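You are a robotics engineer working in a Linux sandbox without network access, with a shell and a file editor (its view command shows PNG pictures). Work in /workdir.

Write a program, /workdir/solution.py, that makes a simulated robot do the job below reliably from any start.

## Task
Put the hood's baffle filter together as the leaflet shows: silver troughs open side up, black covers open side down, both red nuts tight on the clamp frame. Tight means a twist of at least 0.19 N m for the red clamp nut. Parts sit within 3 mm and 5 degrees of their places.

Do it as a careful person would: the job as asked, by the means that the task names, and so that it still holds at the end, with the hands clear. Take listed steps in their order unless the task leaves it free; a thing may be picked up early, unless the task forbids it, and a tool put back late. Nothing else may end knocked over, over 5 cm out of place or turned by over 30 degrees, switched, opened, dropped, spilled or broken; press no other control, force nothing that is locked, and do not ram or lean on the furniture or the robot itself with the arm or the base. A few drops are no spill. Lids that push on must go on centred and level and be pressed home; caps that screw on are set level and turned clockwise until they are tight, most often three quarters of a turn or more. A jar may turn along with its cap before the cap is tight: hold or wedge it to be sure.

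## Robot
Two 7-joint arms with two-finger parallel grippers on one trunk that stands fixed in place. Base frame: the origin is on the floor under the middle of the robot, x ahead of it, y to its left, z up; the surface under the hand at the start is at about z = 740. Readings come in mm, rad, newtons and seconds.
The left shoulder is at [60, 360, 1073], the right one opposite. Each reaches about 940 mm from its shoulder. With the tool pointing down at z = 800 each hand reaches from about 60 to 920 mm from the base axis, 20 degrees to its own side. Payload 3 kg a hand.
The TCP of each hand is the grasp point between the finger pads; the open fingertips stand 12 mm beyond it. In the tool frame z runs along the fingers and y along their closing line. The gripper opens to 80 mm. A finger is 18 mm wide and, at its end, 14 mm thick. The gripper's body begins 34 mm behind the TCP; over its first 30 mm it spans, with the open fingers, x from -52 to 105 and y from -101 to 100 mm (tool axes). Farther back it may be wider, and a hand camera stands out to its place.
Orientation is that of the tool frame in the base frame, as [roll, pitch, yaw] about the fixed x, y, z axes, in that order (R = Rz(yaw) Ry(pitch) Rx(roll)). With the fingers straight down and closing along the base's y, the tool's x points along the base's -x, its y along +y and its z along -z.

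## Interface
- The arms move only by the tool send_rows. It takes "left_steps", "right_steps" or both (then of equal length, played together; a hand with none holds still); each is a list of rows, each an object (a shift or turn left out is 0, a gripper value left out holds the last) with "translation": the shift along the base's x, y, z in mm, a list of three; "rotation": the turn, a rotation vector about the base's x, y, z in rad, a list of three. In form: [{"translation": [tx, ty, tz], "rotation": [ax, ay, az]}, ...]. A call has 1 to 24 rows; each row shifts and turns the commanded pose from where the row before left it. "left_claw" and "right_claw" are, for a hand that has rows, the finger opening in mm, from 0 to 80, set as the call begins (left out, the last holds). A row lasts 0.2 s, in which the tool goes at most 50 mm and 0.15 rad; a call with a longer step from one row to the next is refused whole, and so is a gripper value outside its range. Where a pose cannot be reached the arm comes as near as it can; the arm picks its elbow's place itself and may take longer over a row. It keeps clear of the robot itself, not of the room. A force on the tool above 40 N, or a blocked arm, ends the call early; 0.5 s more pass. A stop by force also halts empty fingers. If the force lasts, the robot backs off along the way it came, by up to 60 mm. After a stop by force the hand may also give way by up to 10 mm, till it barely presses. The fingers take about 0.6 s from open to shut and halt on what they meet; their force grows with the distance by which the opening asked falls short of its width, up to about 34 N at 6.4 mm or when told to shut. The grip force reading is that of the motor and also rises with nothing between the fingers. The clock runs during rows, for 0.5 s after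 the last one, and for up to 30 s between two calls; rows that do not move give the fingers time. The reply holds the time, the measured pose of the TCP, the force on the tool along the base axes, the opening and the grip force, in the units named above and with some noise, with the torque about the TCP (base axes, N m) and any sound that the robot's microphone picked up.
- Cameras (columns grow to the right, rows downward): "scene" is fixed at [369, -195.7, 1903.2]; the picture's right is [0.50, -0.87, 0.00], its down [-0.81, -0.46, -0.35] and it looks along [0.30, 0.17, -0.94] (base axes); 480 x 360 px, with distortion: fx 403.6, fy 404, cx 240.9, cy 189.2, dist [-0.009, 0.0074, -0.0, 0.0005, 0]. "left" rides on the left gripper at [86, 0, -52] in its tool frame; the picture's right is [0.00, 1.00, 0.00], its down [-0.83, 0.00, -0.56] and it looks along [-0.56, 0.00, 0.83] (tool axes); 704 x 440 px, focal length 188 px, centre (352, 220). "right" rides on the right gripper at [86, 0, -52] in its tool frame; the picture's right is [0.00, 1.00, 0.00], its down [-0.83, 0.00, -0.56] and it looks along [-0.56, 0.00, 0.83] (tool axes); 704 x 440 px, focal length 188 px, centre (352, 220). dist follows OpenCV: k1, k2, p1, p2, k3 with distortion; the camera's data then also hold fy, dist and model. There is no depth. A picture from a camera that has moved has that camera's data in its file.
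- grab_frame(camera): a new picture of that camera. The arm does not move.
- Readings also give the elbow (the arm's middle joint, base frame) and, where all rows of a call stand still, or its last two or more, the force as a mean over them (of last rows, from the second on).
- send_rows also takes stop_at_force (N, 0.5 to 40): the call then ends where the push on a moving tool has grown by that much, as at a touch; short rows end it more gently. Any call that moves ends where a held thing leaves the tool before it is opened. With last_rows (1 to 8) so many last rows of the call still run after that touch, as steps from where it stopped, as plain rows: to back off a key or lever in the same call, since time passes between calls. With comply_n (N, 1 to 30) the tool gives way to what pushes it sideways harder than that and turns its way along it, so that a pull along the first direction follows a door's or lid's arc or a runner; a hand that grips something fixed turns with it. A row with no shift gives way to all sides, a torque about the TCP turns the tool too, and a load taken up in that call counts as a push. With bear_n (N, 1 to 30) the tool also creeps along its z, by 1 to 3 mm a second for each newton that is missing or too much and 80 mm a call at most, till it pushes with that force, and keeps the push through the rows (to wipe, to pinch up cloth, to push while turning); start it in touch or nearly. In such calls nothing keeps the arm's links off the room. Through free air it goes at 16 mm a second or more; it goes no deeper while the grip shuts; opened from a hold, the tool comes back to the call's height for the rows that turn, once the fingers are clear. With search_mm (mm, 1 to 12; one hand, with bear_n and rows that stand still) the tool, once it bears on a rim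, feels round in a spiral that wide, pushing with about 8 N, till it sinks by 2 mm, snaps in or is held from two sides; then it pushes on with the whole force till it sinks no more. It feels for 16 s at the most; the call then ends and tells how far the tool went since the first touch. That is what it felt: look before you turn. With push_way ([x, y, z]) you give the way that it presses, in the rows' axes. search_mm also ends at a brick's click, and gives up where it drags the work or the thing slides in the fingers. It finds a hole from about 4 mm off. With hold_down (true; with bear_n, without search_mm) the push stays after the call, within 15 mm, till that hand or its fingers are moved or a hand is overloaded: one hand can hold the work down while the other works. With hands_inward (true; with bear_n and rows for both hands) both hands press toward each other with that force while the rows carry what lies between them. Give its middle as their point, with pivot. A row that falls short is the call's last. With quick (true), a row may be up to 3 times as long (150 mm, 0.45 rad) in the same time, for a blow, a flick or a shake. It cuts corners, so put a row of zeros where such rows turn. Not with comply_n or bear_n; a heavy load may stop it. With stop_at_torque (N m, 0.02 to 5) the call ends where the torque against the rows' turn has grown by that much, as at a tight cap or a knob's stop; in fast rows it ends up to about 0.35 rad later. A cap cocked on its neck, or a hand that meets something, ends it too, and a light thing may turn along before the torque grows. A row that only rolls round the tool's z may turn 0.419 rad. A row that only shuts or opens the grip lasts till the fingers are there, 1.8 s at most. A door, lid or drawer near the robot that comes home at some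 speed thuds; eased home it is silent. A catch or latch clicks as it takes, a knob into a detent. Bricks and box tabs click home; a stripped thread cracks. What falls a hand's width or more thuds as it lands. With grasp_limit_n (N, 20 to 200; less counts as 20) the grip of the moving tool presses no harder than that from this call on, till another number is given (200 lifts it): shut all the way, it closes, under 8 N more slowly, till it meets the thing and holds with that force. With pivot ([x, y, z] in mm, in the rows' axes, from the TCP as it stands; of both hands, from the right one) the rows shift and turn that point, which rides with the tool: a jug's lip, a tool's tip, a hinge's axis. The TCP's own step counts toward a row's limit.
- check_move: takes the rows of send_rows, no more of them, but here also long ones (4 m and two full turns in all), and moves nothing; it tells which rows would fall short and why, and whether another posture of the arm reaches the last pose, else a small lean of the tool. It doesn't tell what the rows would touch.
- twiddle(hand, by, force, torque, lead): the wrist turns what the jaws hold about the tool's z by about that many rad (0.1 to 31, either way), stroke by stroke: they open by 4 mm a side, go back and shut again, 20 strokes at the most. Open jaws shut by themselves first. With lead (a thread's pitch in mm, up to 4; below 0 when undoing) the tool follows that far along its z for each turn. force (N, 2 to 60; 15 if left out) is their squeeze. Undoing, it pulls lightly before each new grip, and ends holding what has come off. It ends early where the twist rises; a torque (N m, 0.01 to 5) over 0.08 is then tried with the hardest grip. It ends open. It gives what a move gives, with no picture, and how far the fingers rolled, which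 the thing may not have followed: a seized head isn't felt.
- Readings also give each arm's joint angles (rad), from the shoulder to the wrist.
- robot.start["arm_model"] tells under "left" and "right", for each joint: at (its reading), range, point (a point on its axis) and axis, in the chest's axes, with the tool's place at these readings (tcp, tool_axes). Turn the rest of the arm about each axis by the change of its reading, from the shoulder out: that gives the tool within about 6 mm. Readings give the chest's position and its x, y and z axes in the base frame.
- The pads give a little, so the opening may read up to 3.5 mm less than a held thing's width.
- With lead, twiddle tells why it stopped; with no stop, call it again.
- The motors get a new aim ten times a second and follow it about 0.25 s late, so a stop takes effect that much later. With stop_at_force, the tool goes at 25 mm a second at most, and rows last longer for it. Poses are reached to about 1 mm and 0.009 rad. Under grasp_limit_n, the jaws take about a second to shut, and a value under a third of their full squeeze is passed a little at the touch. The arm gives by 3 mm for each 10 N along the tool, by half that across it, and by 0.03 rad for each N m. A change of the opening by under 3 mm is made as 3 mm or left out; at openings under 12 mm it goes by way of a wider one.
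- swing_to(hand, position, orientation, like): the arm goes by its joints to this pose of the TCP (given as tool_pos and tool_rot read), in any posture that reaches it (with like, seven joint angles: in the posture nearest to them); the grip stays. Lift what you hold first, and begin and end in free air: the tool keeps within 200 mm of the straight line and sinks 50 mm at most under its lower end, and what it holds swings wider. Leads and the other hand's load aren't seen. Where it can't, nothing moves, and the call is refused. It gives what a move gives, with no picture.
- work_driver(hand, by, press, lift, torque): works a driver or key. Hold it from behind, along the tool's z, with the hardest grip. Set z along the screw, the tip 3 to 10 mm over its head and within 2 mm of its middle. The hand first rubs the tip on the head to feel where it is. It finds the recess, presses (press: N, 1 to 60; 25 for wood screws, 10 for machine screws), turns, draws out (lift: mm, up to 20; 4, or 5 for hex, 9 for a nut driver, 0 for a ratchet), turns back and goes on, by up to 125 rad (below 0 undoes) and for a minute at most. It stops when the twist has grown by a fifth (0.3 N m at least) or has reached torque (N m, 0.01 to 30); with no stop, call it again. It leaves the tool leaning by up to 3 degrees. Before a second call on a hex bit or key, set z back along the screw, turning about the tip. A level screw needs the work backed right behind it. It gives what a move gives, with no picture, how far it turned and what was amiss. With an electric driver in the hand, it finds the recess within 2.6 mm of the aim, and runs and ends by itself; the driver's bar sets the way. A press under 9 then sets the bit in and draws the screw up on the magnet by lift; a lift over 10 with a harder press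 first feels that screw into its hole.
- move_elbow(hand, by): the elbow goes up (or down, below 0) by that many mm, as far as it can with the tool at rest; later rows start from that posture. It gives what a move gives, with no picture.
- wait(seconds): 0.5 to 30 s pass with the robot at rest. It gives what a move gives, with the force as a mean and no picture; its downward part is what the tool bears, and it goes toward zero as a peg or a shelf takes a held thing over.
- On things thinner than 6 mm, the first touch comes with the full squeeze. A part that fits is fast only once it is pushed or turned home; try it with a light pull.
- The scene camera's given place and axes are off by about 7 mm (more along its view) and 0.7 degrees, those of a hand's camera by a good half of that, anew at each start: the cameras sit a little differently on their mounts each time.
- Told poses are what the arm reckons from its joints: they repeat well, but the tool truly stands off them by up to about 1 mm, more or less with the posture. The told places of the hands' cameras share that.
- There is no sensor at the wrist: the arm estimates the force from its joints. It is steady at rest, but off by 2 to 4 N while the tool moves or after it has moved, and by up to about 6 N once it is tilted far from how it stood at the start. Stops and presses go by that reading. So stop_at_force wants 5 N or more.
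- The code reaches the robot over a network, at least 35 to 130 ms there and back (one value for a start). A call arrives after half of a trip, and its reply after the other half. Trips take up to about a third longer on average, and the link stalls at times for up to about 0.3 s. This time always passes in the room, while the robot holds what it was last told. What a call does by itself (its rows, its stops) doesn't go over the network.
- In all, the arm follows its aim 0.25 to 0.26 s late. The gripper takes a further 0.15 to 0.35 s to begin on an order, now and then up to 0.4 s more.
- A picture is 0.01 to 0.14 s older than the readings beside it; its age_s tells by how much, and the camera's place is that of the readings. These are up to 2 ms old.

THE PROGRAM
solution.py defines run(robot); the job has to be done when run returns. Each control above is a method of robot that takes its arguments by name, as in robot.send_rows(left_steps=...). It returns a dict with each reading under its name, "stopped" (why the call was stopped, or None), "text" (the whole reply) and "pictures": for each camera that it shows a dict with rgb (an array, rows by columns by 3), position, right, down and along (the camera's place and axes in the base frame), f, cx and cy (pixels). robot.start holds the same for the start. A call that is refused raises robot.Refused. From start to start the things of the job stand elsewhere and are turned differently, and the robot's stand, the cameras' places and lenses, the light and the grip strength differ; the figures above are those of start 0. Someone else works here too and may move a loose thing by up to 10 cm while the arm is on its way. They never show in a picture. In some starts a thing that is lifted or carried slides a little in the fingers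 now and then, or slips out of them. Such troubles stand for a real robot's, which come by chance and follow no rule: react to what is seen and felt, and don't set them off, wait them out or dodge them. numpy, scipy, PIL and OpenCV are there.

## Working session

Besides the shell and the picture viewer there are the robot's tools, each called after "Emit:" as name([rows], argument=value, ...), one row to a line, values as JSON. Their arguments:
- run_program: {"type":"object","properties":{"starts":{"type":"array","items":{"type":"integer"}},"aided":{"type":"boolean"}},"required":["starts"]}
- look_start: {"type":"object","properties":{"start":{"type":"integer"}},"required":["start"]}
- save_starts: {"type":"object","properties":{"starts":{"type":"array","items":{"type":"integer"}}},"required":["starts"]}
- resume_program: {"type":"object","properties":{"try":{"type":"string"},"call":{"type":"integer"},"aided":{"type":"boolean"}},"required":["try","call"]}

Start 0 reads:
clock: 0.0
left_tool_pos: [560.9, 324.0, 1053.0]
left_tool_rot: [-3.141, -0.002, -3.141]
left_contact_force: [0.0, 0.0, 0.0]
left_wrist_torque: [0.0, 0.0, 0.0]
left_opening: 80.0
left_grip_force: 0.1
left_joint angles: [0.01, -0.113, 0.059, 2.25, 0.007, 1.009, 0.066]
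left_elbow: [106.0, 354.9, 1396.1]
right_tool_pos: [595.9, -239.2, 1011.2]
right_tool_rot: [3.141, 0.0, -3.141]
right_contact_force: [0.0, 0.0, 0.0]
right_wrist_torque: [0.0, 0.0, 0.0]
right_opening: 80.0
right_grip_force: 0.1
right_joint angles: [0.138, 0.072, 0.084, 2.143, -0.007, 0.929, 0.225]
right_elbow: [161.9, -339.1, 1381.9]
chest position: [0.0, -0.0, 1073.0]
chest axes: [[1.0, 0.0, 0.0], [0.0, 1.0, 0.0], [0.0, 0.0, 1.0]]
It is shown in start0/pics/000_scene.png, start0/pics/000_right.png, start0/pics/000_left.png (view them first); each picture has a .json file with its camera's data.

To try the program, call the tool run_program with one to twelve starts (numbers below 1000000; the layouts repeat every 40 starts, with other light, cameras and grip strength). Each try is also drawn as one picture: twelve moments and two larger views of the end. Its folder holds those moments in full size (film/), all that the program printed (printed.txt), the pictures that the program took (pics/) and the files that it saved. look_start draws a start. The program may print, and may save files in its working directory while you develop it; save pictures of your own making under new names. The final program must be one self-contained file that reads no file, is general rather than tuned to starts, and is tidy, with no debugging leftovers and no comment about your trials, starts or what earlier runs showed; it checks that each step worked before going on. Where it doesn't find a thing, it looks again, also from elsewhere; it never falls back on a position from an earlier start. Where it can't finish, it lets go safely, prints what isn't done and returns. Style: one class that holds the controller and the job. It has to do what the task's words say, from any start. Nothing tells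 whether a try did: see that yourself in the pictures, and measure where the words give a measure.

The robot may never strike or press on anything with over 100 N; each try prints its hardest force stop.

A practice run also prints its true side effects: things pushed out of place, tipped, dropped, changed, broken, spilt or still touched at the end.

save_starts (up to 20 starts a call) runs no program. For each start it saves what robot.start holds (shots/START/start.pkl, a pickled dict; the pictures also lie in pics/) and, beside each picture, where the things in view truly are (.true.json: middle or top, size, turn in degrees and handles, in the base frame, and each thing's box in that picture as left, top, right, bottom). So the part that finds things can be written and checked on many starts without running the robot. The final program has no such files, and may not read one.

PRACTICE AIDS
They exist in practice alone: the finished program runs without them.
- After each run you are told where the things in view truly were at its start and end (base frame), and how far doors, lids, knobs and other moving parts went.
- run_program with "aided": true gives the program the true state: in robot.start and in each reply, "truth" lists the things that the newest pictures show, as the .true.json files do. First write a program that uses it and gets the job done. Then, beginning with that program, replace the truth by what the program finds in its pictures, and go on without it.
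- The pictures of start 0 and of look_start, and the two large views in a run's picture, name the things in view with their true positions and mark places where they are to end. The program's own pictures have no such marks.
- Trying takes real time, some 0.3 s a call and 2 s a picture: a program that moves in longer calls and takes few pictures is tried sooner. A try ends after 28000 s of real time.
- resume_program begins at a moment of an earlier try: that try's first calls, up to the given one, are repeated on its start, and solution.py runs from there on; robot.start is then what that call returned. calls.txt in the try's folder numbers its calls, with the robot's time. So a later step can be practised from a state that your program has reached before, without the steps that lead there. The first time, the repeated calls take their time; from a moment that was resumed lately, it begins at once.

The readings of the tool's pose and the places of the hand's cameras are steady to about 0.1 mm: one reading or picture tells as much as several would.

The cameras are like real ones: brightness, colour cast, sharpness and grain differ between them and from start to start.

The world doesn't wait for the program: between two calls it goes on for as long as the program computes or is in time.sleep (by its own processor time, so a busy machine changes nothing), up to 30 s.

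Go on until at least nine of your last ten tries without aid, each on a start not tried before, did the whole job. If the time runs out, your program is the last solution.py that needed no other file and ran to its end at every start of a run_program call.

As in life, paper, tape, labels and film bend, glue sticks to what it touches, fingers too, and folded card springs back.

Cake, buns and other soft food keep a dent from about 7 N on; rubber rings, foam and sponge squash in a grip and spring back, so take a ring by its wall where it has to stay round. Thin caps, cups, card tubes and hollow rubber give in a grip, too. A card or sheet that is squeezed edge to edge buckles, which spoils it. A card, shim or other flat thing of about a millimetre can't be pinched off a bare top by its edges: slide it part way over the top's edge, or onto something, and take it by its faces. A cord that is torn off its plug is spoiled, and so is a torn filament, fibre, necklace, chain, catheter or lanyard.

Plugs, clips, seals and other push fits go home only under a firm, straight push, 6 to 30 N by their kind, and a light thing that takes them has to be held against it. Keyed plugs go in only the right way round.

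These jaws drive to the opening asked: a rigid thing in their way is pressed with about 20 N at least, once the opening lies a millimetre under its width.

```bash
cd /workdir; ls -laR . | head -60; for f in start0/pics/*.json; do echo $f; cat $f; echo; done; nproc; free -g; python3 -V; python3 -c "import cv2, scipy, numpy; print(cv2.__version__, scipy.__version__, numpy.__version__)"
```

```text
.:
total 16
drwxr-xr-x  4 agent agent 4096 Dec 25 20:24 .
drwxr-xr-x 22 root  root  4096 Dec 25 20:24 ..
drwxr-xr-x  2 agent agent 4096 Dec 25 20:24 pics
drwxr-xr-x  3 agent agent 4096 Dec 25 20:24 start0

./pics:
total 8
drwxr-xr-x 2 agent agent 4096 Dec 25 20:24 .
drwxr-xr-x 4 agent agent 4096 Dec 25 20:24 ..

./start0:
total 12
drwxr-xr-x 3 agent agent 4096 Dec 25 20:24 .
drwxr-xr-x 4 agent agent 4096 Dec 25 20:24 ..
drwxr-xr-x 2 agent agent 4096 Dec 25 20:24 pics

./start0/pics:
total 1024
drwxr-xr-x 2 agent agent   4096 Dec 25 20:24 .
drwxr-xr-x 3 agent agent   4096 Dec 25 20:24 ..
-rw-r--r-- 1 agent agent    193 Jan  1  1970 000_left.json
-rw-r--r-- 1 agent agent 376362 Jan  1  1970 000_left.png
-rw-r--r-- 1 agent agent    195 Jan  1  1970 000_right.json
-rw-r--r-- 1 agent agent 369291 Jan  1  1970 000_right.png
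-rw-r--r-- 1 agent agent    271 Jan  1  1970 000_scene.json
-rw-r--r-- 1 agent agent 276159 Jan  1  1970 000_scene.png
start0/pics/000_left.json
{"position": [474.7, 323.7, 1104.9], "right": [-0.0007, 1.0, 0.0004], "down": [0.8287, 0.0003, 0.5597], "along": [0.5597, 0.0008, -0.8287], "f": 187.5, "cx": 352.0, "cy": 220.0, "age_s": 0.083}
start0/pics/000_right.json
{"position": [510.0, -239.2, 1063.2], "right": [-0.0008, 1.0, -0.0001], "down": [0.8276, 0.0007, 0.5613], "along": [0.5613, 0.0003, -0.8276], "f": 187.5, "cx": 352.0, "cy": 220.0, "age_s": 0.091}
start0/pics/000_scene.json
{"position": [369.0, -195.7, 1903.2], "right": [0.4954, -0.8687, 0.0], "down": [-0.814, -0.4642, -0.3491], "along": [0.3033, 0.1729, -0.9371], "f": 403.6, "cx": 240.9, "cy": 189.2, "fy": 404.0, "dist": [-0.009, 0.0074, -0.0, 0.0005, 0], "model": "radial", "age_s": 0.082}
2
               total        used        free      shared  buff/cache   available
Mem:               3           0           3           0           0           3
Swap:              0           0           0
Python 3.13.15
4.12.0 1.16.1 2.3.5
```

View /workdir/start0/pics/000_scene.png

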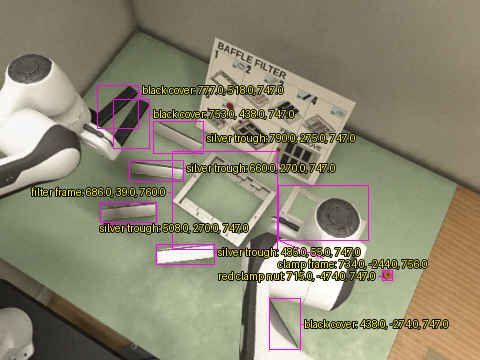

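View /workdir/start0/pics/000_right.png

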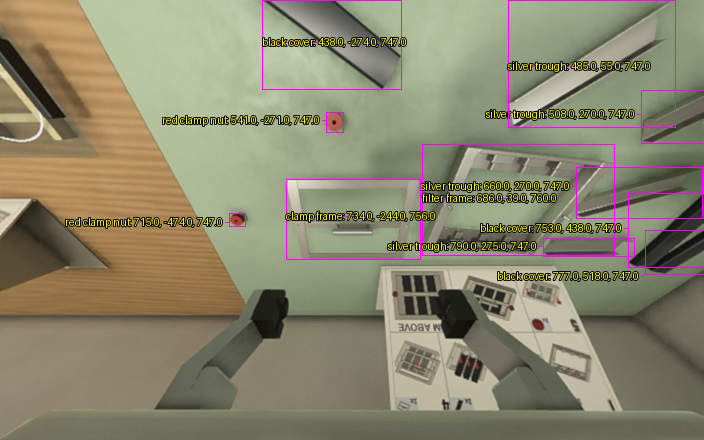

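View /workdir/start0/pics/000_left.png

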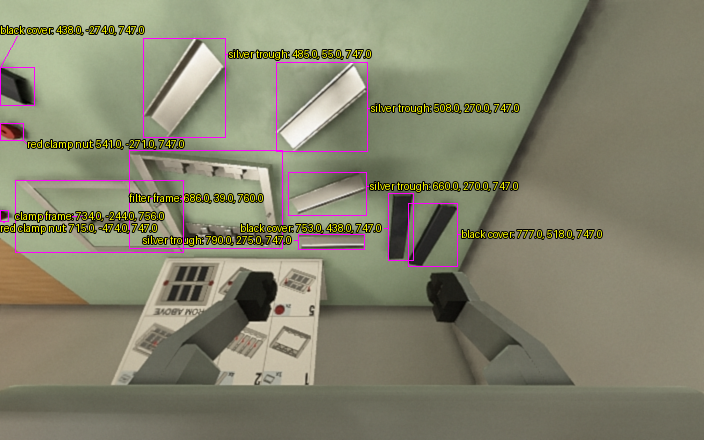

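Emit:
save_starts(starts=[0,1,2,3,4,5,6,7,8,9,10,11,12,13,14,15,16,17,18,19])

```text
shots/0: start.pkl, pics/000_scene.true.json, pics/000_right.true.json, pics/000_left.true.json
shots/1: start.pkl, pics/000_scene.true.json, pics/000_right.true.json, pics/000_left.true.json
shots/2: start.pkl, pics/000_scene.true.json, pics/000_right.true.json, pics/000_left.true.json
shots/3: start.pkl, pics/000_scene.true.json, pics/000_right.true.json, pics/000_left.true.json
shots/4: start.pkl, pics/000_scene.true.json, pics/000_right.true.json, pics/000_left.true.json
shots/5: start.pkl, pics/000_scene.true.json, pics/000_right.true.json, pics/000_left.true.json
shots/6: start.pkl, pics/000_scene.true.json, pics/000_right.true.json, pics/000_left.true.json
shots/7: start.pkl, pics/000_scene.true.json, pics/000_right.true.json, pics/000_left.true.json
shots/8: start.pkl, pics/000_scene.true.json, pics/000_right.true.json, pics/000_left.true.json
shots/9: start.pkl, pics/000_scene.true.json, pics/000_right.true.json, pics/000_left.true.json
shots/10: start.pkl, pics/000_scene.true.json, pics/000_right.true.json, pics/000_left.true.json
shots/11: start.pkl, pics/000_scene.true.json, pics/000_right.true.json, pics/000_left.true.json
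shots/12: start.pkl, pics/000_scene.true.json, pics/000_right.true.json, pics/000_left.true.json
shots/13: start.pkl, pics/000_scene.true.json, pics/000_right.true.json, pics/000_left.true.json
shots/14: start.pkl, pics/000_scene.true.json, pics/000_right.true.json, pics/000_left.true.json
shots/15: start.pkl, pics/000_scene.true.json, pics/000_right.true.json, pics/000_left.true.json
shots/16: start.pkl, pics/000_scene.true.json, pics/000_right.true.json, pics/000_left.true.json
shots/17: start.pkl, pics/000_scene.true.json, pics/000_right.true.json, pics/000_left.true.json
shots/18: start.pkl, pics/000_scene.true.json, pics/000_right.true.json, pics/000_left.true.json
shots/19: start.pkl, pics/000_scene.true.json, pics/000_right.true.json, pics/000_left.true.json
```

Emit:
look_start(start=1)

```text
clock: 0.0
left_tool_pos: [582.7, 324.7, 984.3]
left_tool_rot: [-3.142, -0.002, -3.14]
left_contact_force: [0.0, 0.0, 0.0]
left_wrist_torque: [0.0, 0.0, 0.0]
left_opening: 79.9
left_grip_force: 0.1
left_joint angles: [0.079, 0.04, -0.01, 2.26, 0.002, 0.843, 0.068]
left_elbow: [154.1, 354.1, 1386.0]
right_tool_pos: [599.7, -166.0, 1076.3]
right_tool_rot: [3.142, 0.001, -3.142]
right_contact_force: [0.0, 0.0, 0.0]
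right_wrist_torque: [0.0, 0.0, 0.0]
right_opening: 79.9
right_grip_force: 0.0
right_joint angles: [0.26, 0.072, 0.086, 1.965, -0.007, 1.103, 0.349]
right_elbow: [158.8, -326.1, 1382.2]
chest position: [0.1, 0.1, 1073.0]
chest axes: [[1.0, 0.0004, 0.0], [-0.0004, 1.0, 0.0], [0.0, 0.0, 1.0]]
pictures: runs/002_start1/pics/000_scene.png, runs/002_start1/pics/000_right.png, runs/002_start1/pics/000_left.png
```

```bash
cd /workdir; ls -R shots/0 runs; cat shots/0/pics/000_scene.true.json; echo; cat shots/0/pics/000_right.true.json; python3 -c "
import pickle
d=pickle.load(open('shots/0/start.pkl','rb'))
for k,v in d.items():
    if k=='pictures':
        for c,p in v.items(): print(c,{a:(b if a!='rgb' else b.shape) for a,b in p.items()})
    else: print(k,repr(v))
"
```

```text
runs:
002_start1

runs/002_start1:
pics

runs/002_start1/pics:
000_left.json
000_left.png
000_right.json
000_right.png
000_scene.json
000_scene.png

shots/0:
pics
start.pkl

shots/0/pics:
000_left.json
000_left.png
000_left.true.json
000_right.json
000_right.png
000_right.true.json
000_scene.json
000_scene.png
000_scene.true.json
{"time_s": 0.0, "things": [{"name": "filter frame", "centre": [686.0, 39.0, 760.0], "size": [240.0, 200.0, 40.0], "yaw": 84.0, "tilt": 0, "foot_top_z": [740.0, 780.0], "box": [172, 151, 277, 249]}, {"name": "silver trough", "centre": [508.0, 270.0, 747.0], "size": [40.0, 160.0, 14.0], "yaw": 36.0, "tilt": 0, "foot_top_z": [740.0, 754.0], "box": [100, 202, 156, 222]}, {"name": "silver trough", "centre": [485.0, 55.0, 747.0], "size": [40.0, 160.0, 14.0], "yaw": 36.0, "tilt": 0, "foot_top_z": [740.0, 754.0], "box": [156, 244, 214, 264]}, {"name": "silver trough", "centre": [660.0, 270.0, 747.0], "size": [40.0, 160.0, 14.0], "yaw": 22.0, "tilt": 0, "foot_top_z": [740.0, 754.0],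 "box": [129, 160, 183, 181]}, {"name": "silver trough", "centre": [790.0, 275.0, 747.0], "size": [40.0, 160.0, 14.0], "yaw": 1.0, "tilt": 0, "foot_top_z": [740.0, 754.0], "box": [153, 121, 203, 153]}, {"name": "black cover", "centre": [753.0, 438.0, 747.0], "size": [40.0, 186.0, 14.0], "yaw": -87.0, "tilt": 0, "foot_top_z": [740.0, 754.0], "box": [113, 99, 149, 148]}, {"name": "black cover", "centre": [777.0, 518.0, 747.0], "size": [40.0, 186.0, 14.0], "yaw": 78.0, "tilt": 0, "foot_top_z": [740.0, 754.0], "box": [97, 85, 138, 128]}, {"name": "black cover", "centre": [438.0, -274.0, 747.0], "size": [40.0, 186.0, 14.0], "yaw": 150.0, "tilt": 0, "foot_top_z": [740.0, 754.0], "box": [269, 298, 300, 349]}, {"name": "clamp frame", "centre": [734.0, -244.0, 756.0], "size": [240.0, 200.0, 32.0], "yaw": -90.0, "tilt": 0, "foot_top_z": [740.0, 772.0], "box": [278, 185, 368, 240]}, {"name": "red clamp nut", "centre": [541.0, -271.0, 747.0], "size": [26.0, 26.0, 15.0], "yaw": -146.0, "tilt": 0, "foot_top_z": [740.0, 755.0]}, {"name": "red clamp nut", "centre": [715.0, -474.0, 747.0], "size": [26.0, 26.0, 15.0], "yaw": 133.0, "tilt": 0, "foot_top_z": [740.0, 755.0], "box": [382, 270, 392, 280]}]}
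{"time_s": 0.0, "things": [{"name": "filter frame", "centre": [686.0, 39.0, 760.0], "size": [240.0, 200.0, 40.0], "yaw": 84.0, "tilt": 0, "foot_top_z": [740.0, 780.0], "box": [422, 144, 614, 255]}, {"name": "silver trough", "centre": [508.0, 270.0, 747.0], "size": [40.0, 160.0, 14.0], "yaw": 36.0, "tilt": 0, "foot_top_z": [740.0, 754.0], "box": [641, 90, 704, 143]}, {"name": "silver trough", "centre": [485.0, 55.0, 747.0], "size": [40.0, 160.0, 14.0], "yaw": 36.0, "tilt": 0, "foot_top_z": [740.0, 754.0], "box": [508, 0, 675, 127]}, {"name": "silver trough", "centre": [660.0, 270.0, 747.0], "size": [40.0, 160.0, 14.0], "yaw": 22.0, "tilt": 0, "foot_top_z": [740.0, 754.0], "box": [576, 167, 702, 218]}, {"name": "silver trough", "centre": [790.0, 275.0, 747.0], "size": [40.0, 160.0, 14.0], "yaw": 1.0, "tilt": 0, "foot_top_z": [740.0, 754.0], "box": [543, 238, 634, 256]}, {"name": "black cover", "centre": [753.0, 438.0, 747.0], "size": [40.0, 186.0, 14.0], "yaw": -87.0, "tilt": 0, "foot_top_z": [740.0, 754.0], "box": [628, 193, 704, 267]}, {"name": "black cover", "centre": [777.0, 518.0, 747.0], "size": [40.0, 186.0, 14.0], "yaw": 78.0, "tilt": 0, "foot_top_z": [740.0, 754.0], "box": [645, 230, 704, 274]}, {"name": "black cover", "centre": [438.0, -274.0, 747.0], "size": [40.0, 186.0, 14.0], "yaw": 150.0, "tilt": 0, "foot_top_z": [740.0, 754.0], "box": [262, 0, 401, 89]}, {"name": "clamp frame", "centre": [734.0, -244.0, 756.0], "size": [240.0, 200.0, 32.0], "yaw": -90.0, "tilt": 0, "foot_top_z": [740.0, 772.0], "box": [286, 179, 420, 259]}, {"name": "red clamp nut", "centre": [541.0, -271.0, 747.0], "size": [26.0, 26.0, 15.0], "yaw": -146.0, "tilt": 0, "foot_top_z": [740.0, 755.0], "box": [326, 112, 343, 132]}, {"name": "red clamp nut", "centre": [715.0, -474.0, 747.0], "size":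 [26.0, 26.0, 15.0], "yaw": 133.0, "tilt": 0, "foot_top_z": [740.0, 755.0], "box": [229, 213, 245, 226]}]}stopped None
text 'clock: 0.0\nleft_tool_pos: [560.9, 324.0, 1053.0]\nleft_tool_rot: [-3.141, -0.002, -3.141]\nleft_contact_force: [0.0, 0.0, 0.0]\nleft_wrist_torque: [0.0, 0.0, 0.0]\nleft_opening: 80.0\nleft_grip_force: 0.1\nleft_joint angles: [0.01, -0.113, 0.059, 2.25, 0.007, 1.009, 0.066]\nleft_elbow: [106.0, 354.9, 1396.1]\nright_tool_pos: [595.9, -239.2, 1011.2]\nright_tool_rot: [3.141, 0.0, -3.141]\nright_contact_force: [0.0, 0.0, 0.0]\nright_wrist_torque: [0.0, 0.0, 0.0]\nright_opening: 80.0\nright_grip_force: 0.1\nright_joint angles: [0.138, 0.072, 0.084, 2.143, -0.007, 0.929, 0.225]\nright_elbow: [161.9, -339.1, 1381.9]\nchest position: [0.0, -0.0, 1073.0]\nchest axes: [[1.0, 0.0, 0.0], [0.0, 1.0, 0.0], [0.0, 0.0, 1.0]]'
clock 0.0
left_tool_pos [560.9, 324.0, 1053.0]
left_tool_rot [-3.141, -0.002, -3.141]
left_contact_force [0.0, 0.0, 0.0]
left_wrist_torque [0.0, 0.0, 0.0]
left_opening 80.0
left_grip_force 0.1
left_joint angles [0.01, -0.113, 0.059, 2.25, 0.007, 1.009, 0.066]
left_elbow [106.0, 354.9, 1396.1]
right_tool_pos [595.9, -239.2, 1011.2]
right_tool_rot [3.141, 0.0, -3.141]
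right_contact_force [0.0, 0.0, 0.0]
right_wrist_torque [0.0, 0.0, 0.0]
right_opening 80.0
right_grip_force 0.1
right_joint angles [0.138, 0.072, 0.084, 2.143, -0.007, 0.929, 0.225]
right_elbow [161.9, -339.1, 1381.9]
chest position [0.0, -0.0, 1073.0]
chest axes [[1.0, 0.0, 0.0], [0.0, 1.0, 0.0], [0.0, 0.0, 1.0]]
scene {'position': array([ 369. , -195.7, 1903.2]), 'right': array([ 0.4954, -0.8687,  0.    ]), 'down': array([-0.814 , -0.4642, -0.3491]), 'along': array([ 0.3033,  0.1729, -0.9371]), 'f': 403.6, 'cx': 240.9, 'cy': 189.2, 'fy': 404.0, 'dist': array([-0.009 ,  0.0074, -0.    ,  0.0005,  0.    ]), 'model': 'radial', 'age_s': 0.082, 'rgb': (360, 480, 3)}
right {'position': array([ 510. , -239.2, 1063.2]), 'right': array([-8.e-04,  1.e+00, -1.e-04]), 'down': array([8.276e-01, 7.000e-04, 5.613e-01]), 'along': array([ 5.613e-01,  3.000e-04, -8.276e-01]), 'f': 187.5, 'cx': 352.0, 'cy': 220.0, 'age_s': 0.091, 'rgb': (440, 704, 3)}
left {'position': array([ 474.7,  323.7, 1104.9]), 'right': array([-7.e-04,  1.e+00,  4.e-04]), 'down': array([8.287e-01, 3.000e-04, 5.597e-01]), 'along': array([ 5.597e-01,  8.000e-04, -8.287e-01]), 'f': 187.5, 'cx': 352.0, 'cy': 220.0, 'age_s': 0.083, 'rgb': (440, 704, 3)}
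arm_model {'left': {'at': [0.01082, -0.11397, 0.05969, 2.24973, 0.00716, 1.0081, 0.06667], 'range': [[-2.86234, 2.86234], [-1.72788, 1.72788], [-2.86234, 2.86234], [0.10472, 3.03687], [-2.86234, 2.86234], [-0.57596, 3.12414], [-3.64774, 2.07694]], 'point': [[60.0, 360.0, 0.0], [60.0, 360.0, 0.0], [24.1, 360.4, 314.0], [105.8, 354.6, 323.3], [473.5, 329.7, 187.3], [473.5, 329.7, 187.3], [561.0, 323.9, 80.1]], 'axis': [[0.0, 0.0, -1.0], [0.0108, 0.9999, 0.0], [0.1137, -0.0012, -0.9935], [0.0701, 0.9975, 0.0068], [-0.8427, 0.0556, 0.5356], [0.0662, 0.9978, 0.0007], [0.0024, -0.0008, 1.0]], 'slides': [False, False, False, False, False, False, False], 'tcp': [560.8, 324.0, -19.9], 'tool_axes': [[-1.0, -0.0003, 0.0024], [-0.0003, 1.0, 0.0008], [-0.0024, 0.0008, -1.0]]}, 'right': {'at': [0.13788, 0.07086, 0.08447, 2.14257, -0.00716, 0.92886, 0.22585], 'range': [[-2.86234, 2.86234], [-1.72788, 1.72788], [-2.86234, 2.86234], [0.10472, 3.03687], [-2.86234, 2.86234], [-0.57596, 3.12414], [-3.64774, 2.07694]], 'point': [[60.0, -360.0, 0.0], [60.0, -360.0, 0.0], [82.2, -356.9, 315.2], [162.4, -338.7, 309.4], [510.3, -259.1, 145.4], [510.3, -259.1, 145.4], [596.0, -239.4, 38.3]], 'axis': [[0.0, 0.0, 1.0], [-0.1375, 0.9905, 0.0], [0.0702, 0.0097, 0.9975], [-0.2204, 0.9754, 0.006], [0.7802, 0.18, -0.5991], [-0.2246, 0.9745, 0.0002], [-0.0006, 0.0001, -1.0]], 'slides': [False, False, False, False, False, False, False], 'tcp': [596.0, -239.4, -61.7], 'tool_axes': [[-1.0, -0.0007, 0.0006], [-0.0007, 1.0, 0.0001], [-0.0006, 0.0001, -1.0]]}}
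```

Emit:
save_starts(starts=[20,21,22,23,24,25,26,27,28,29,30,31,32,33,34,35,36,37,38,39])

```text
shots/20: start.pkl, pics/000_scene.true.json, pics/000_right.true.json, pics/000_left.true.json
shots/21: start.pkl, pics/000_scene.true.json, pics/000_right.true.json, pics/000_left.true.json
shots/22: start.pkl, pics/000_scene.true.json, pics/000_right.true.json, pics/000_left.true.json
shots/23: start.pkl, pics/000_scene.true.json, pics/000_right.true.json, pics/000_left.true.json
shots/24: start.pkl, pics/000_scene.true.json, pics/000_right.true.json, pics/000_left.true.json
shots/25: start.pkl, pics/000_scene.true.json, pics/000_right.true.json, pics/000_left.true.json
shots/26: start.pkl, pics/000_scene.true.json, pics/000_right.true.json, pics/000_left.true.json
shots/27: start.pkl, pics/000_scene.true.json, pics/000_right.true.json, pics/000_left.true.json
shots/28: start.pkl, pics/000_scene.true.json, pics/000_right.true.json, pics/000_left.true.json
shots/29: start.pkl, pics/000_scene.true.json, pics/000_right.true.json, pics/000_left.true.json
shots/30: start.pkl, pics/000_scene.true.json, pics/000_right.true.json, pics/000_left.true.json
shots/31: start.pkl, pics/000_scene.true.json, pics/000_right.true.json, pics/000_left.true.json
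shots/32: start.pkl, pics/000_scene.true.json, pics/000_right.true.json, pics/000_left.true.json
shots/33: start.pkl, pics/000_scene.true.json, pics/000_right.true.json, pics/000_left.true.json
shots/34: start.pkl, pics/000_scene.true.json, pics/000_right.true.json, pics/000_left.true.json
shots/35: start.pkl, pics/000_scene.true.json, pics/000_right.true.json, pics/000_left.true.json
shots/36: start.pkl, pics/000_scene.true.json, pics/000_right.true.json, pics/000_left.true.json
shots/37: start.pkl, pics/000_scene.true.json, pics/000_right.true.json, pics/000_left.true.json
shots/38: start.pkl, pics/000_scene.true.json, pics/000_right.true.json, pics/000_left.true.json
shots/39: start.pkl, pics/000_scene.true.json, pics/000_right.true.json, pics/000_left.true.json
```

```bash
cd /workdir; mkdir -p v; cat > summ.py <<'E'
import json,glob,pickle
for s in range(40):
    th={}
    for c in ['scene','right','left']:
        for t in json.load(open(f'shots/{s}/pics/000_{c}.true.json'))['things']:
            th[(t['name'],tuple(t['centre']))]=t
    out=[]
    for k,t in sorted(th.items()):
        n={'filter frame':'F','silver trough':'T','black cover':'C','clamp frame':'K','red clamp nut':'N'}.get(k[0],k[0])
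        out.append(f"{n}({t['centre'][0]:.0f},{t['centre'][1]:.0f},{t['yaw']:.0f}{'' if t['tilt']==0 else '/t%d'%t['tilt']})")
    d=pickle.load(open(f'shots/{s}/start.pkl','rb'))
    print(s,' '.join(out), set((t['name'][:3],tuple(t['size']),tuple(t['foot_top_z'])) for t in th.values() if t['name']=='filter frame'))
E
python3 summ.py
python3 -c "
import pickle,cv2,numpy as np
ims=[]
for s in range(12):
    d=pickle.load(open(f'shots/{s}/start.pkl','rb'))
    ims.append(d['pictures']['scene']['rgb'])
im=np.vstack([np.hstack(ims[i*4:i*4+4]) for i in range(3)])
cv2.imwrite('v/a.png',im[...,::-1])
"
```

```text
0 C(438,-274,150) C(753,438,-87) C(777,518,78) K(734,-244,-90) F(686,39,84) N(541,-271,-146) N(715,-474,133) T(485,55,36) T(508,270,36) T(660,270,22) T(790,275,1) {('fil', (240.0, 200.0, 40.0), (740.0, 780.0))}
1 C(412,-409,-65) C(724,554,110) C(748,429,76) K(734,-215,-96) F(528,65,1) N(513,-246,-52) N(710,-435,169) T(399,283,145) T(596,276,24) T(713,269,-17) T(799,230,-177) {('fil', (240.0, 200.0, 40.0), (740.0, 780.0))}
2 C(500,-120,-78) C(704,496,-93) C(717,624,68) K(784,-194,-90) F(549,77,6) N(640,-446,-84) N(730,-410,-66) T(549,368,-153) T(756,98,5) T(779,349,19) T(899,344,0) {('fil', (240.0, 200.0, 40.0), (740.0, 780.0))}
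3 C(469,491,85) C(510,-204,-84) C(687,573,-78) K(768,-129,-90) F(754,149,-169) N(497,-115,126) N(608,-317,-114) T(488,293,-85) T(498,74,33) T(741,372,-38) T(935,470,-72) {('fil', (240.0, 200.0, 40.0), (740.0, 780.0))}
4 C(526,-117,114) C(787,473,-107) C(803,602,-116) K(818,-193,-98) F(721,88,92) N(652,-90,177) N(858,-435,167) T(597,330,-70) T(749,328,0) T(824,330,10) T(915,288,-1) {('fil', (240.0, 200.0, 40.0), (740.0, 780.0))}
5 C(646,311,-105) C(648,-575,-71) C(762,445,-92) K(787,-367,-83) F(632,-70,-12) N(432,-154,49) N(577,-319,-106) T(529,136,-89) T(681,156,-12) T(783,181,4) T(864,107,14) {('fil', (240.0, 200.0, 40.0), (740.0, 780.0))}
6 C(522,-266,-123) C(528,359,34) C(888,456,-178) K(739,-306,-88) F(659,-18,-96) N(534,-374,83) N(630,-521,99) T(434,55,-158) T(648,259,-5) T(737,218,16) T(824,229,0) {('fil', (240.0, 200.0, 40.0), (740.0, 780.0))}
7 C(445,-403,127) C(537,450,-98) C(684,356,-89) K(734,-294,-90) F(698,-14,102) N(462,-218,76) N(665,-462,78) T(473,236,159) T(590,237,169) T(688,235,5) T(908,304,145) {('fil', (240.0, 200.0, 40.0), (740.0, 780.0))}
8 C(442,-12,-156) C(664,491,-84) C(704,575,80) K(734,-194,-90) F(702,93,-180) N(479,-323,38) N(529,-338,-80) T(442,363,147) T(619,339,-21) T(717,326,-4) T(799,339,-8) {('fil', (240.0, 200.0, 40.0), (740.0, 780.0))}
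9 baffle filter leaflet(964,-16,-91) C(495,457,70) C(516,-264,-163) C(795,371,-94) K(734,-294,-90) F(707,-22,-88) N(677,-531,-157) N(726,-499,161) T(497,166,31) T(614,227,5) T(693,231,-8) T(820,207,-2) {('fil', (240.0, 200.0, 40.0), (740.0, 780.0))}
10 C(541,-410,4) C(620,362,-98) C(718,463,105) K(790,-406,-97) F(630,25,0) N(636,-205,132) N(734,-223,137) T(469,263,103) T(608,232,2) T(714,225,-2) T(782,310,178) {('fil', (240.0, 200.0, 40.0), (740.0, 780.0))}
11 C(568,366,-76) C(576,-289,-178) C(701,478,-96) K(767,-330,-105) F(601,-22,160) N(446,-266,85) N(511,-458,-16) T(506,255,-87) T(638,219,-5) T(725,227,-6) T(798,204,-2) {('fil', (240.0, 200.0, 40.0), (740.0, 780.0))}
12 C(572,-239,1) C(667,490,29) C(687,352,-85) K(740,-295,-82) F(710,-1,-86) N(484,-275,-156) N(557,-104,-133) T(388,55,101) T(522,338,-163) T(722,221,1) T(908,287,-105) {('fil', (240.0, 200.0, 40.0), (740.0, 780.0))}
13 C(549,-241,-114) C(811,505,74) C(878,419,-93) K(771,-231,-88) F(673,56,10) N(491,-404,91) N(574,-351,-131) T(499,266,-137) T(697,312,5) T(772,274,5) T(863,282,-7) {('fil', (240.0, 200.0, 40.0), (740.0, 780.0))}
14 C(509,-237,109) C(627,381,-103) C(744,466,-88) K(793,-298,-90) F(654,-11,163) N(746,-485,83) N(835,-521,-73) T(507,239,-121) T(699,235,-11) T(772,221,1) T(857,209,-4) {('fil', (240.0, 200.0, 40.0), (740.0, 780.0))}
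15 C(516,-258,-127) C(762,642,-56) C(837,506,-89) K(755,-137,-96) F(760,170,3) N(776,28,104) N(820,-402,-26) T(504,215,37) T(693,402,7) T(779,384,2) T(846,371,-1) {('fil', (240.0, 200.0, 40.0), (740.0, 780.0))}
16 C(557,451,89) C(608,-161,13) C(748,652,-66) K(795,-169,-95) F(696,130,-94) N(480,-211,-131) N(539,-312,-32) T(523,352,-123) T(701,366,-6) T(773,364,0) T(854,257,-3) {('fil', (240.0, 200.0, 40.0), (740.0, 780.0))}
17 C(452,-355,6) C(597,354,-91) C(691,448,107) K(731,-315,-94) F(698,0,-86) N(570,-294,-20) N(599,-514,6) T(502,86,-10) T(583,226,-2) T(688,226,13) T(793,271,-159) {('fil', (240.0, 200.0, 40.0), (740.0, 780.0))}
18 C(525,-82,-64) C(758,493,-91) C(783,585,87) K(784,-144,-90) F(643,140,21) N(635,-256,-142) N(821,-304,-31) T(550,370,-150) T(698,371,-1) T(772,371,1) T(859,302,162) {('fil', (240.0, 200.0, 40.0), (740.0, 780.0))}
19 C(561,452,-142) C(716,-469,74) C(761,410,96) K(622,-272,-93) F(655,39,-85) N(344,-205,-128) N(491,-35,159) T(443,78,-1) T(548,329,-92) T(708,273,16) T(817,149,180) {('fil', (240.0, 200.0, 40.0), (740.0, 780.0))}
20 C(480,-411,-68) C(738,530,40) C(797,400,-85) K(784,-244,-90) F(682,24,-86) N(399,-266,103) N(864,-412,-107) T(545,239,-124) T(564,370,-86) T(759,257,12) T(864,264,3) {('fil', (240.0, 200.0, 40.0), (740.0, 780.0))}
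21 C(493,77,-149) C(663,587,-103) C(724,470,-100) K(753,-210,-94) F(758,73,-98) N(477,-383,-11) N(605,-98,104) T(456,288,-104) T(679,335,8) T(782,308,7) T(927,427,-169) {('fil', (240.0, 200.0, 40.0), (740.0, 780.0))}
22 C(626,-119,1) C(687,501,-91) C(748,652,-92) K(775,-182,-91) F(580,138,21) N(489,-307,120) N(560,-39,-3) T(486,354,-79) T(695,380,0) T(786,378,-2) T(887,329,-18) {('fil', (240.0, 200.0, 40.0), (740.0, 780.0))}
23 baffle filter leaflet(1006,-82,-90) C(608,-311,-176) C(706,412,-122) C(718,302,-91) K(784,-344,-90) F(735,-58,-168) N(502,-280,168) N(607,-517,10) T(530,93,-175) T(659,168,24) T(770,177,9) T(901,295,13) {('fil', (240.0, 200.0, 40.0), (740.0, 780.0))}
24 baffle filter leaflet(957,-85,-91) C(419,-139,-79) C(595,348,-91) C(735,471,74) K(730,-279,-86) F(686,2,-92) N(411,-211,47) N(644,-572,-120) T(403,82,-98) T(629,225,10) T(737,224,-9) T(917,199,120) {('fil', (240.0, 200.0, 40.0), (740.0, 780.0))}
25 baffle filter leaflet(948,-19,-90) C(415,-402,144) C(508,366,-74) C(809,355,79) K(734,-294,-90) F(631,-11,7) N(577,-334,-158) N(609,-510,-122) T(561,174,-95) T(689,489,-39) T(704,208,-1) T(784,207,-15) {('fil', (240.0, 200.0, 40.0), (740.0, 780.0))}
26 baffle filter leaflet(953,140,-90) C(390,-214,171) C(548,569,-18) C(772,511,-97) K(854,-244,169) F(526,145,2) N(512,5,-144) N(682,-338,48) T(526,343,57) T(674,361,-6) T(747,111,-37) T(843,405,-82) {('fil', (240.0, 200.0, 40.0), (740.0, 780.0))}
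27 C(496,-212,94) C(719,438,-89) C(769,530,103) K(732,-187,-88) F(662,84,-96) N(499,-51,99) N(557,-312,64) T(427,390,-169) T(654,319,-2) T(722,321,1) T(793,312,4) {('fil', (240.0, 200.0, 40.0), (740.0, 780.0))}
28 C(499,-255,-99) C(508,469,2) C(764,394,-91) K(724,-234,-83) F(513,31,7) N(534,-153,-30) N(560,-333,-12) T(530,271,31) T(628,274,3) T(752,259,11) T(768,42,-153) {('fil', (240.0, 200.0, 40.0), (740.0, 780.0))}
29 C(498,8,178) C(670,454,92) C(676,572,-44) K(710,-215,-96) F(752,81,-91) N(506,-304,55) N(569,-317,86) T(463,317,-41) T(540,159,101) T(590,317,11) T(767,325,6) {('fil', (240.0, 200.0, 40.0), (740.0, 780.0))}
30 C(458,-59,-99) C(632,676,-101) C(663,532,77) K(733,-160,-92) F(647,124,-176) N(498,-149,41) N(620,-358,29) T(490,392,-51) T(650,344,4) T(727,375,6) T(803,378,3) {('fil', (240.0, 200.0, 40.0), (740.0, 780.0))}
31 C(684,455,92) C(789,541,-72) C(813,-381,97) K(841,-200,-94) F(628,90,-10) N(683,-201,156) N(826,-449,-118) T(591,325,150) T(722,331,23) T(829,273,-5) T(924,286,4) {('fil', (240.0, 200.0, 40.0), (740.0, 780.0))}
32 C(462,17,18) C(675,409,86) C(745,531,125) K(671,-275,-78) F(665,30,-81) N(406,-222,-142) N(508,-474,-176) T(433,166,82) T(580,262,-10) T(721,276,3) T(858,323,-71) {('fil', (240.0, 200.0, 40.0), (740.0, 780.0))}
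33 C(568,-304,-10) C(622,434,-100) C(673,361,-91) K(771,-430,5) F(689,-83,-3) N(424,-120,-150) N(461,-389,35) T(420,133,-147) T(614,180,19) T(707,186,2) T(802,202,159) {('fil', (240.0, 200.0, 40.0), (740.0, 780.0))}
34 baffle filter leaflet(953,-48,-90) C(448,-24,14) C(656,488,130) C(842,357,79) K(716,-281,-85) F(684,-10,-92) N(636,-515,30) N(700,-490,-48) T(509,308,-174) T(637,256,-20) T(730,222,5) T(809,224,2) {('fil', (240.0, 200.0, 40.0), (740.0, 780.0))}
35 C(496,-359,-87) C(569,655,-82) C(632,559,90) K(650,-141,-95) F(682,147,173) N(478,-78,167) N(798,-225,-36) T(506,388,-42) T(640,413,-7) T(707,408,1) T(798,413,-1) {('fil', (240.0, 200.0, 40.0), (740.0, 780.0))}
36 C(542,-325,166) C(711,501,-104) C(716,397,-92) K(826,-262,-85) F(686,36,-89) N(656,-361,74) N(754,-447,125) T(509,233,-62) T(662,272,-1) T(849,264,-1) T(913,456,174) {('fil', (240.0, 200.0, 40.0), (740.0, 780.0))}
37 C(577,-314,-12) C(714,476,45) C(722,348,-89) K(740,-343,-93) F(647,-23,-93) N(407,-161,-150) N(495,-411,54) T(405,247,165) T(583,208,56) T(724,199,-10) T(802,221,-5) {('fil', (240.0, 200.0, 40.0), (740.0, 780.0))}
38 C(511,-207,135) C(701,656,-55) C(751,550,-89) K(750,-93,-72) F(739,184,178) N(485,27,-167) N(601,-320,-65) T(491,324,8) T(646,403,-8) T(736,391,-10) T(838,405,-13) {('fil', (240.0, 200.0, 40.0), (740.0, 780.0))}
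39 C(484,81,-33) C(730,452,-88) C(796,588,6) K(753,-237,121) F(736,97,89) N(535,-256,104) N(720,-473,76) T(397,302,-110) T(559,537,162) T(795,328,-8) T(913,425,-35) {('fil', (240.0, 200.0, 40.0), (740.0, 780.0))}
```

View /workdir/v/a.png

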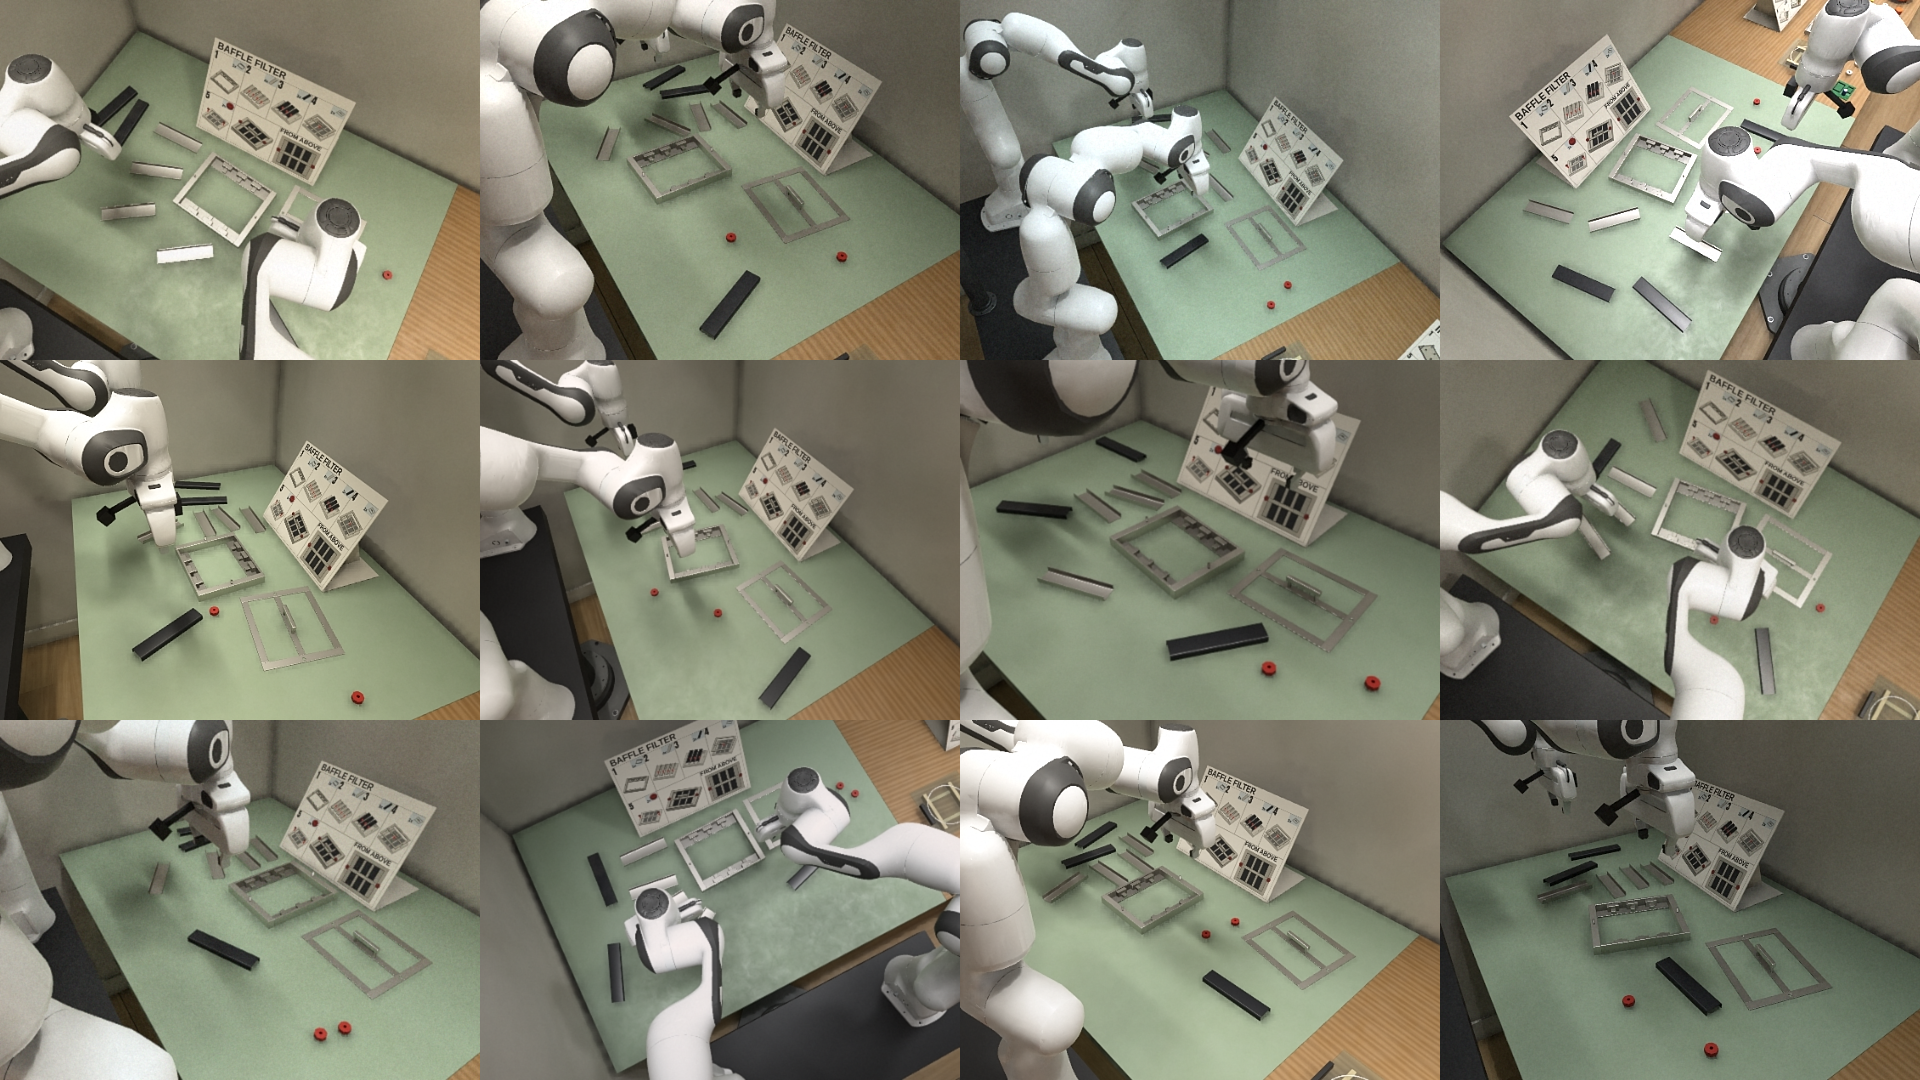

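```bash
cd /workdir; cat > base.py <<'E'
import numpy as np, cv2, pickle, json
from scipy.spatial.transform import Rotation as Rot
def Rz(a): return Rot.from_euler('z',a).as_matrix()
def Ry(a): return Rot.from_euler('y',a).as_matrix()
def Rx(a): return Rot.from_euler('x',a).as_matrix()
DOWN=np.diag([-1.,1,-1])
class B:
    def __init__(s,robot):
        s.r=robot; s.st=robot.start; s.n=0
        s.cmd={h:s.pose(h) for h in('left','right')}
    def pose(s,h):
        return np.array(s.st[h+'_tool_pos']),Rot.from_euler('xyz',s.st[h+'_tool_rot']).as_matrix()
    def upd(s,o):
        s.st={**s.st,**o}; return o
    def go(s,h,p,R=None,step=45,rs=0.14,claw=None,**kw):
        p0,R0=s.pose(h)
        if R is None: R=R0
        p=np.array(p,float); rv=Rot.from_matrix(R@R0.T).as_rotvec()
        n=max(1,int(np.ceil(max(np.linalg.norm(p-p0)/step,np.linalg.norm(rv)/rs))))
        rows=[{'translation':((p-p0)/n).tolist(),'rotation':(rv/n).tolist()}]*n
        for i in range(0,n,24):
            a={h+'_steps':rows[i:i+24],**kw}
            if claw is not None: a[h+'_claw']=claw
            o=s.upd(s.r.send_rows(**a))
            if o['stopped']: print('stopped',o['stopped']); break
        p1,R1=s.pose(h)
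        print(h,'go',p.round(1),'err',(p1-p).round(1),Rot.from_matrix(R1@R.T).as_rotvec().round(4),'t',s.st['clock'])
        return o
    def shot(s,h,name):
        o=s.r.grab_frame(camera=h)
        pic=o['pictures'][h]
        pickle.dump({'pic':pic,'st':{k:v for k,v in {**s.st,**o}.items() if k not in('pictures',)}},open(name+'.pkl','wb'))
        return pic
E
cat base.py > solution.py; cat >> solution.py <<'E'
def run(robot):
    b=B(robot)
    print([k for k in robot.start])
    print(robot.start.get('truth'))
    o=b.go('right',[700,-60,1050],DOWN)
    print(o['text']); print(list(o), list(o['pictures']))
    o=b.go('right',[800,-60,1000],Ry(-0.6)@DOWN)
    b.shot('right','leaf1')
    o=b.go('right',[860,-100,1000],Ry(-0.6)@DOWN)
    b.shot('right','leaf2')
    o=b.go('right',[860,40,1000],Ry(-0.6)@DOWN)
    b.shot('right','leaf3')
    o=b.go('right',[860,-100,900],Ry(-0.6)@DOWN)
    b.shot('right','leaf4')
    o=b.go('right',[860,40,900],Ry(-0.6)@DOWN)
    b.shot('right','leaf5')
    o=b.go('right',[720,39,880],DOWN)
    b.shot('right','fr1')
    o=b.go('right',[690,39,820],DOWN)
    b.shot('right','fr2')
    o=b.go('right',[760,39,820],DOWN)
    b.shot('right','fr3')
    o=b.go('right',[700,39,820],Rz(1.57)@DOWN)
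    b.shot('right','fr4')
    o=b.go('right',[700,-244,840],DOWN)
    b.shot('right','cl1')
    o=b.go('right',[734,-244,820],Rz(1.57)@DOWN)
    b.shot('right','cl2')
    o=b.go('right',[541,-271,800],DOWN)
    b.shot('right','nut1')
    o=b.go('right',[438,-274,800],DOWN)
    b.shot('right','cov1')
    o=b.go('right',[485,55,800],DOWN)
    b.shot('right','tr1')
    print(o['text'])
E
```

```text
(no output)
```

Emit:
run_program(starts=[0], aided=true)

```text
start 0: the program ran to its end; ended at 32 s after 29 calls; force stops 0; side effects: none; picture: runs/004_start0/film.png
truly, at the start (base frame, mm): filter frame middle [686.0, 39.0, 760.0], turned 84.0 degrees; silver trough middle [508.0, 270.0, 747.0], turned 36.0 degrees; silver trough middle [485.0, 55.0, 747.0], turned 36.0 degrees; silver trough middle [660.0, 270.0, 747.0], turned 22.0 degrees; silver trough middle [790.0, 275.0, 747.0], turned 1.0 degrees; black cover middle [753.0, 438.0, 747.0], turned -87.0 degrees; black cover middle [777.0, 518.0, 747.0], turned 78.0 degrees; black cover middle [438.0, -274.0, 747.0], turned 150.0 degrees; clamp frame middle [734.0, -244.0, 756.0], turned -90.0 degrees; red clamp nut middle [541.0, -271.0, 747.0], turned -146.0 degrees; red clamp nut middle [715.0, -474.0, 747.0], turned 133.0 degrees
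truly, at the end (base frame, mm): filter frame middle [686.0, 39.0, 760.0], turned 84.0 degrees; silver trough middle [508.0, 270.0, 747.0], turned 36.0 degrees; silver trough middle [485.0, 55.0, 747.0], turned 36.0 degrees; silver trough middle [660.0, 270.0, 747.0], turned 22.0 degrees; silver trough middle [790.0, 275.0, 747.0], turned 1.0 degrees; black cover middle [753.0, 438.0, 747.0], turned -87.0 degrees; black cover middle [777.0, 518.0, 747.0], turned 78.0 degrees; black cover middle [438.0, -274.0, 747.0], turned 150.0 degrees; clamp frame middle [734.0, -244.0, 756.0], turned -90.0 degrees; red clamp nut middle [541.0, -271.0, 747.0], turned -146.0 degrees; red clamp nut middle [715.0, -474.0, 747.0], turned 133.0 degrees
 of: [1.745, -4.363]
chest position: [-0.1, -0.2, 1073.0]
chest axes: [[1.0, 0.0, 0.0001], [0.0, 1.0, 0.0002], [-0.0001, -0.0002, 1.0]]
['stopped', 'text', 'clock', 'left_tool_pos', 'left_tool_rot', 'left_contact_force', 'left_wrist_torque', 'left_opening', 'left_grip_force', 'left_joint angles', 'left_elbow', 'right_tool_pos', 'right_tool_rot', 'right_contact_force', 'right_wrist_torque', 'right_opening', 'right_grip_force', 'right_joint angles', 'right_elbow', "right joints allow a turn about the tool's z of", 'chest position', 'chest axes', 'truth', 'pictures'] []
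right go [ 800.  -60. 1000.] err [-1.4 -0.1  0.1] [ 0.003  -0.004   0.0004] t 3.3
right go [ 860. -100. 1000.] err [ 0.7  0.  -1. ] [-0.0005  0.003   0.0013] t 4.5
right go [ 860.   40. 1000.] err [-0.5  0.3  0.1] [-0.0013  0.001   0.0007] t 6.3
right go [ 860. -100.  900.] err [0.2 0.9 0.6] [ 0.0013 -0.004   0.0025] t 8.0
right go [860.  40. 900.] err [-0.2 -0.7 -0.4] [-0.0013 -0.      0.0007] t 9.9
right go [720.  39. 880.] err [-0.2  0.1 -0.1] [-0.0006 -0.002  -0.0006] t 11.7
right go [690.  39. 820.] err [ 0.1 -1.   0.9] [-0.0026 -0.002  -0.0016] t 12.9
right go [760.  39. 820.] err [-0.9 -0.6 -0.2] [ 0.0016  0.005  -0.0016] t 14.6
right go [700.  39. 820.] err [ 1.9  1.  -0.5] [-0.004  -0.0016 -0.0004] t 17.8
right go [ 700. -244.  840.] err [-1.4  0.2 -0.2] [ 0.0066 -0.     -0.0056] t 21.0
right go [ 734. -244.  820.] err [-0.2  0.3  1.4] [ 0.     -0.0006  0.0036] t 24.3
right go [ 541. -271.  800.] err [ 0.2 -0.4 -0.4] [-0.0016 -0.007   0.0016] t 27.8
right go [ 438. -274.  800.] err [-1.   0.1 -0.7] [0.0004 0.004  0.0036] t 29.2
right go [485.  55. 800.] err [ 0.4 -0.4  0.4] [-0.0056  0.003  -0.0016] t 31.7
clock: 31.7
left_tool_pos: [560.8, 324.0, 1053.0]
left_tool_rot: [3.14, -0.002, -3.141]
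left_contact_force: [0.6, 0.7, -0.1]
left_wrist_torque: [-0.19, 0.13, -0.01]
left_opening: 80.0
left_grip_force: 0.1
left_joint angles: [0.01, -0.113, 0.059, 2.25, 0.007, 1.007, 0.066]
left_elbow: [106.0, 354.9, 1396.1]
right_tool_pos: [485.4, 54.6, 800.4]
right_tool_rot: [-3.136, -0.003, 3.14]
right_contact_force: [-0.8, 0.6, -0.2]
right_wrist_torque: [-0.04, -0.04, 0.11]
right_opening: 80.0
right_grip_force: 0.0
right_joint angles: [0.684, 0.569, 0.086, 2.035, -0.091, 0.546, 0.836]
right_elbow: [240.9, -203.0, 1295.2]
right joints allow a turn about the tool's z of: [1.92, -5.061]
chest position: [-0.1, -0.2, 1073.0]
chest axes: [[1.0, 0.0, 0.0001], [0.0, 1.0, 0.0002], [-0.0001, -0.0002, 1.0]]
```

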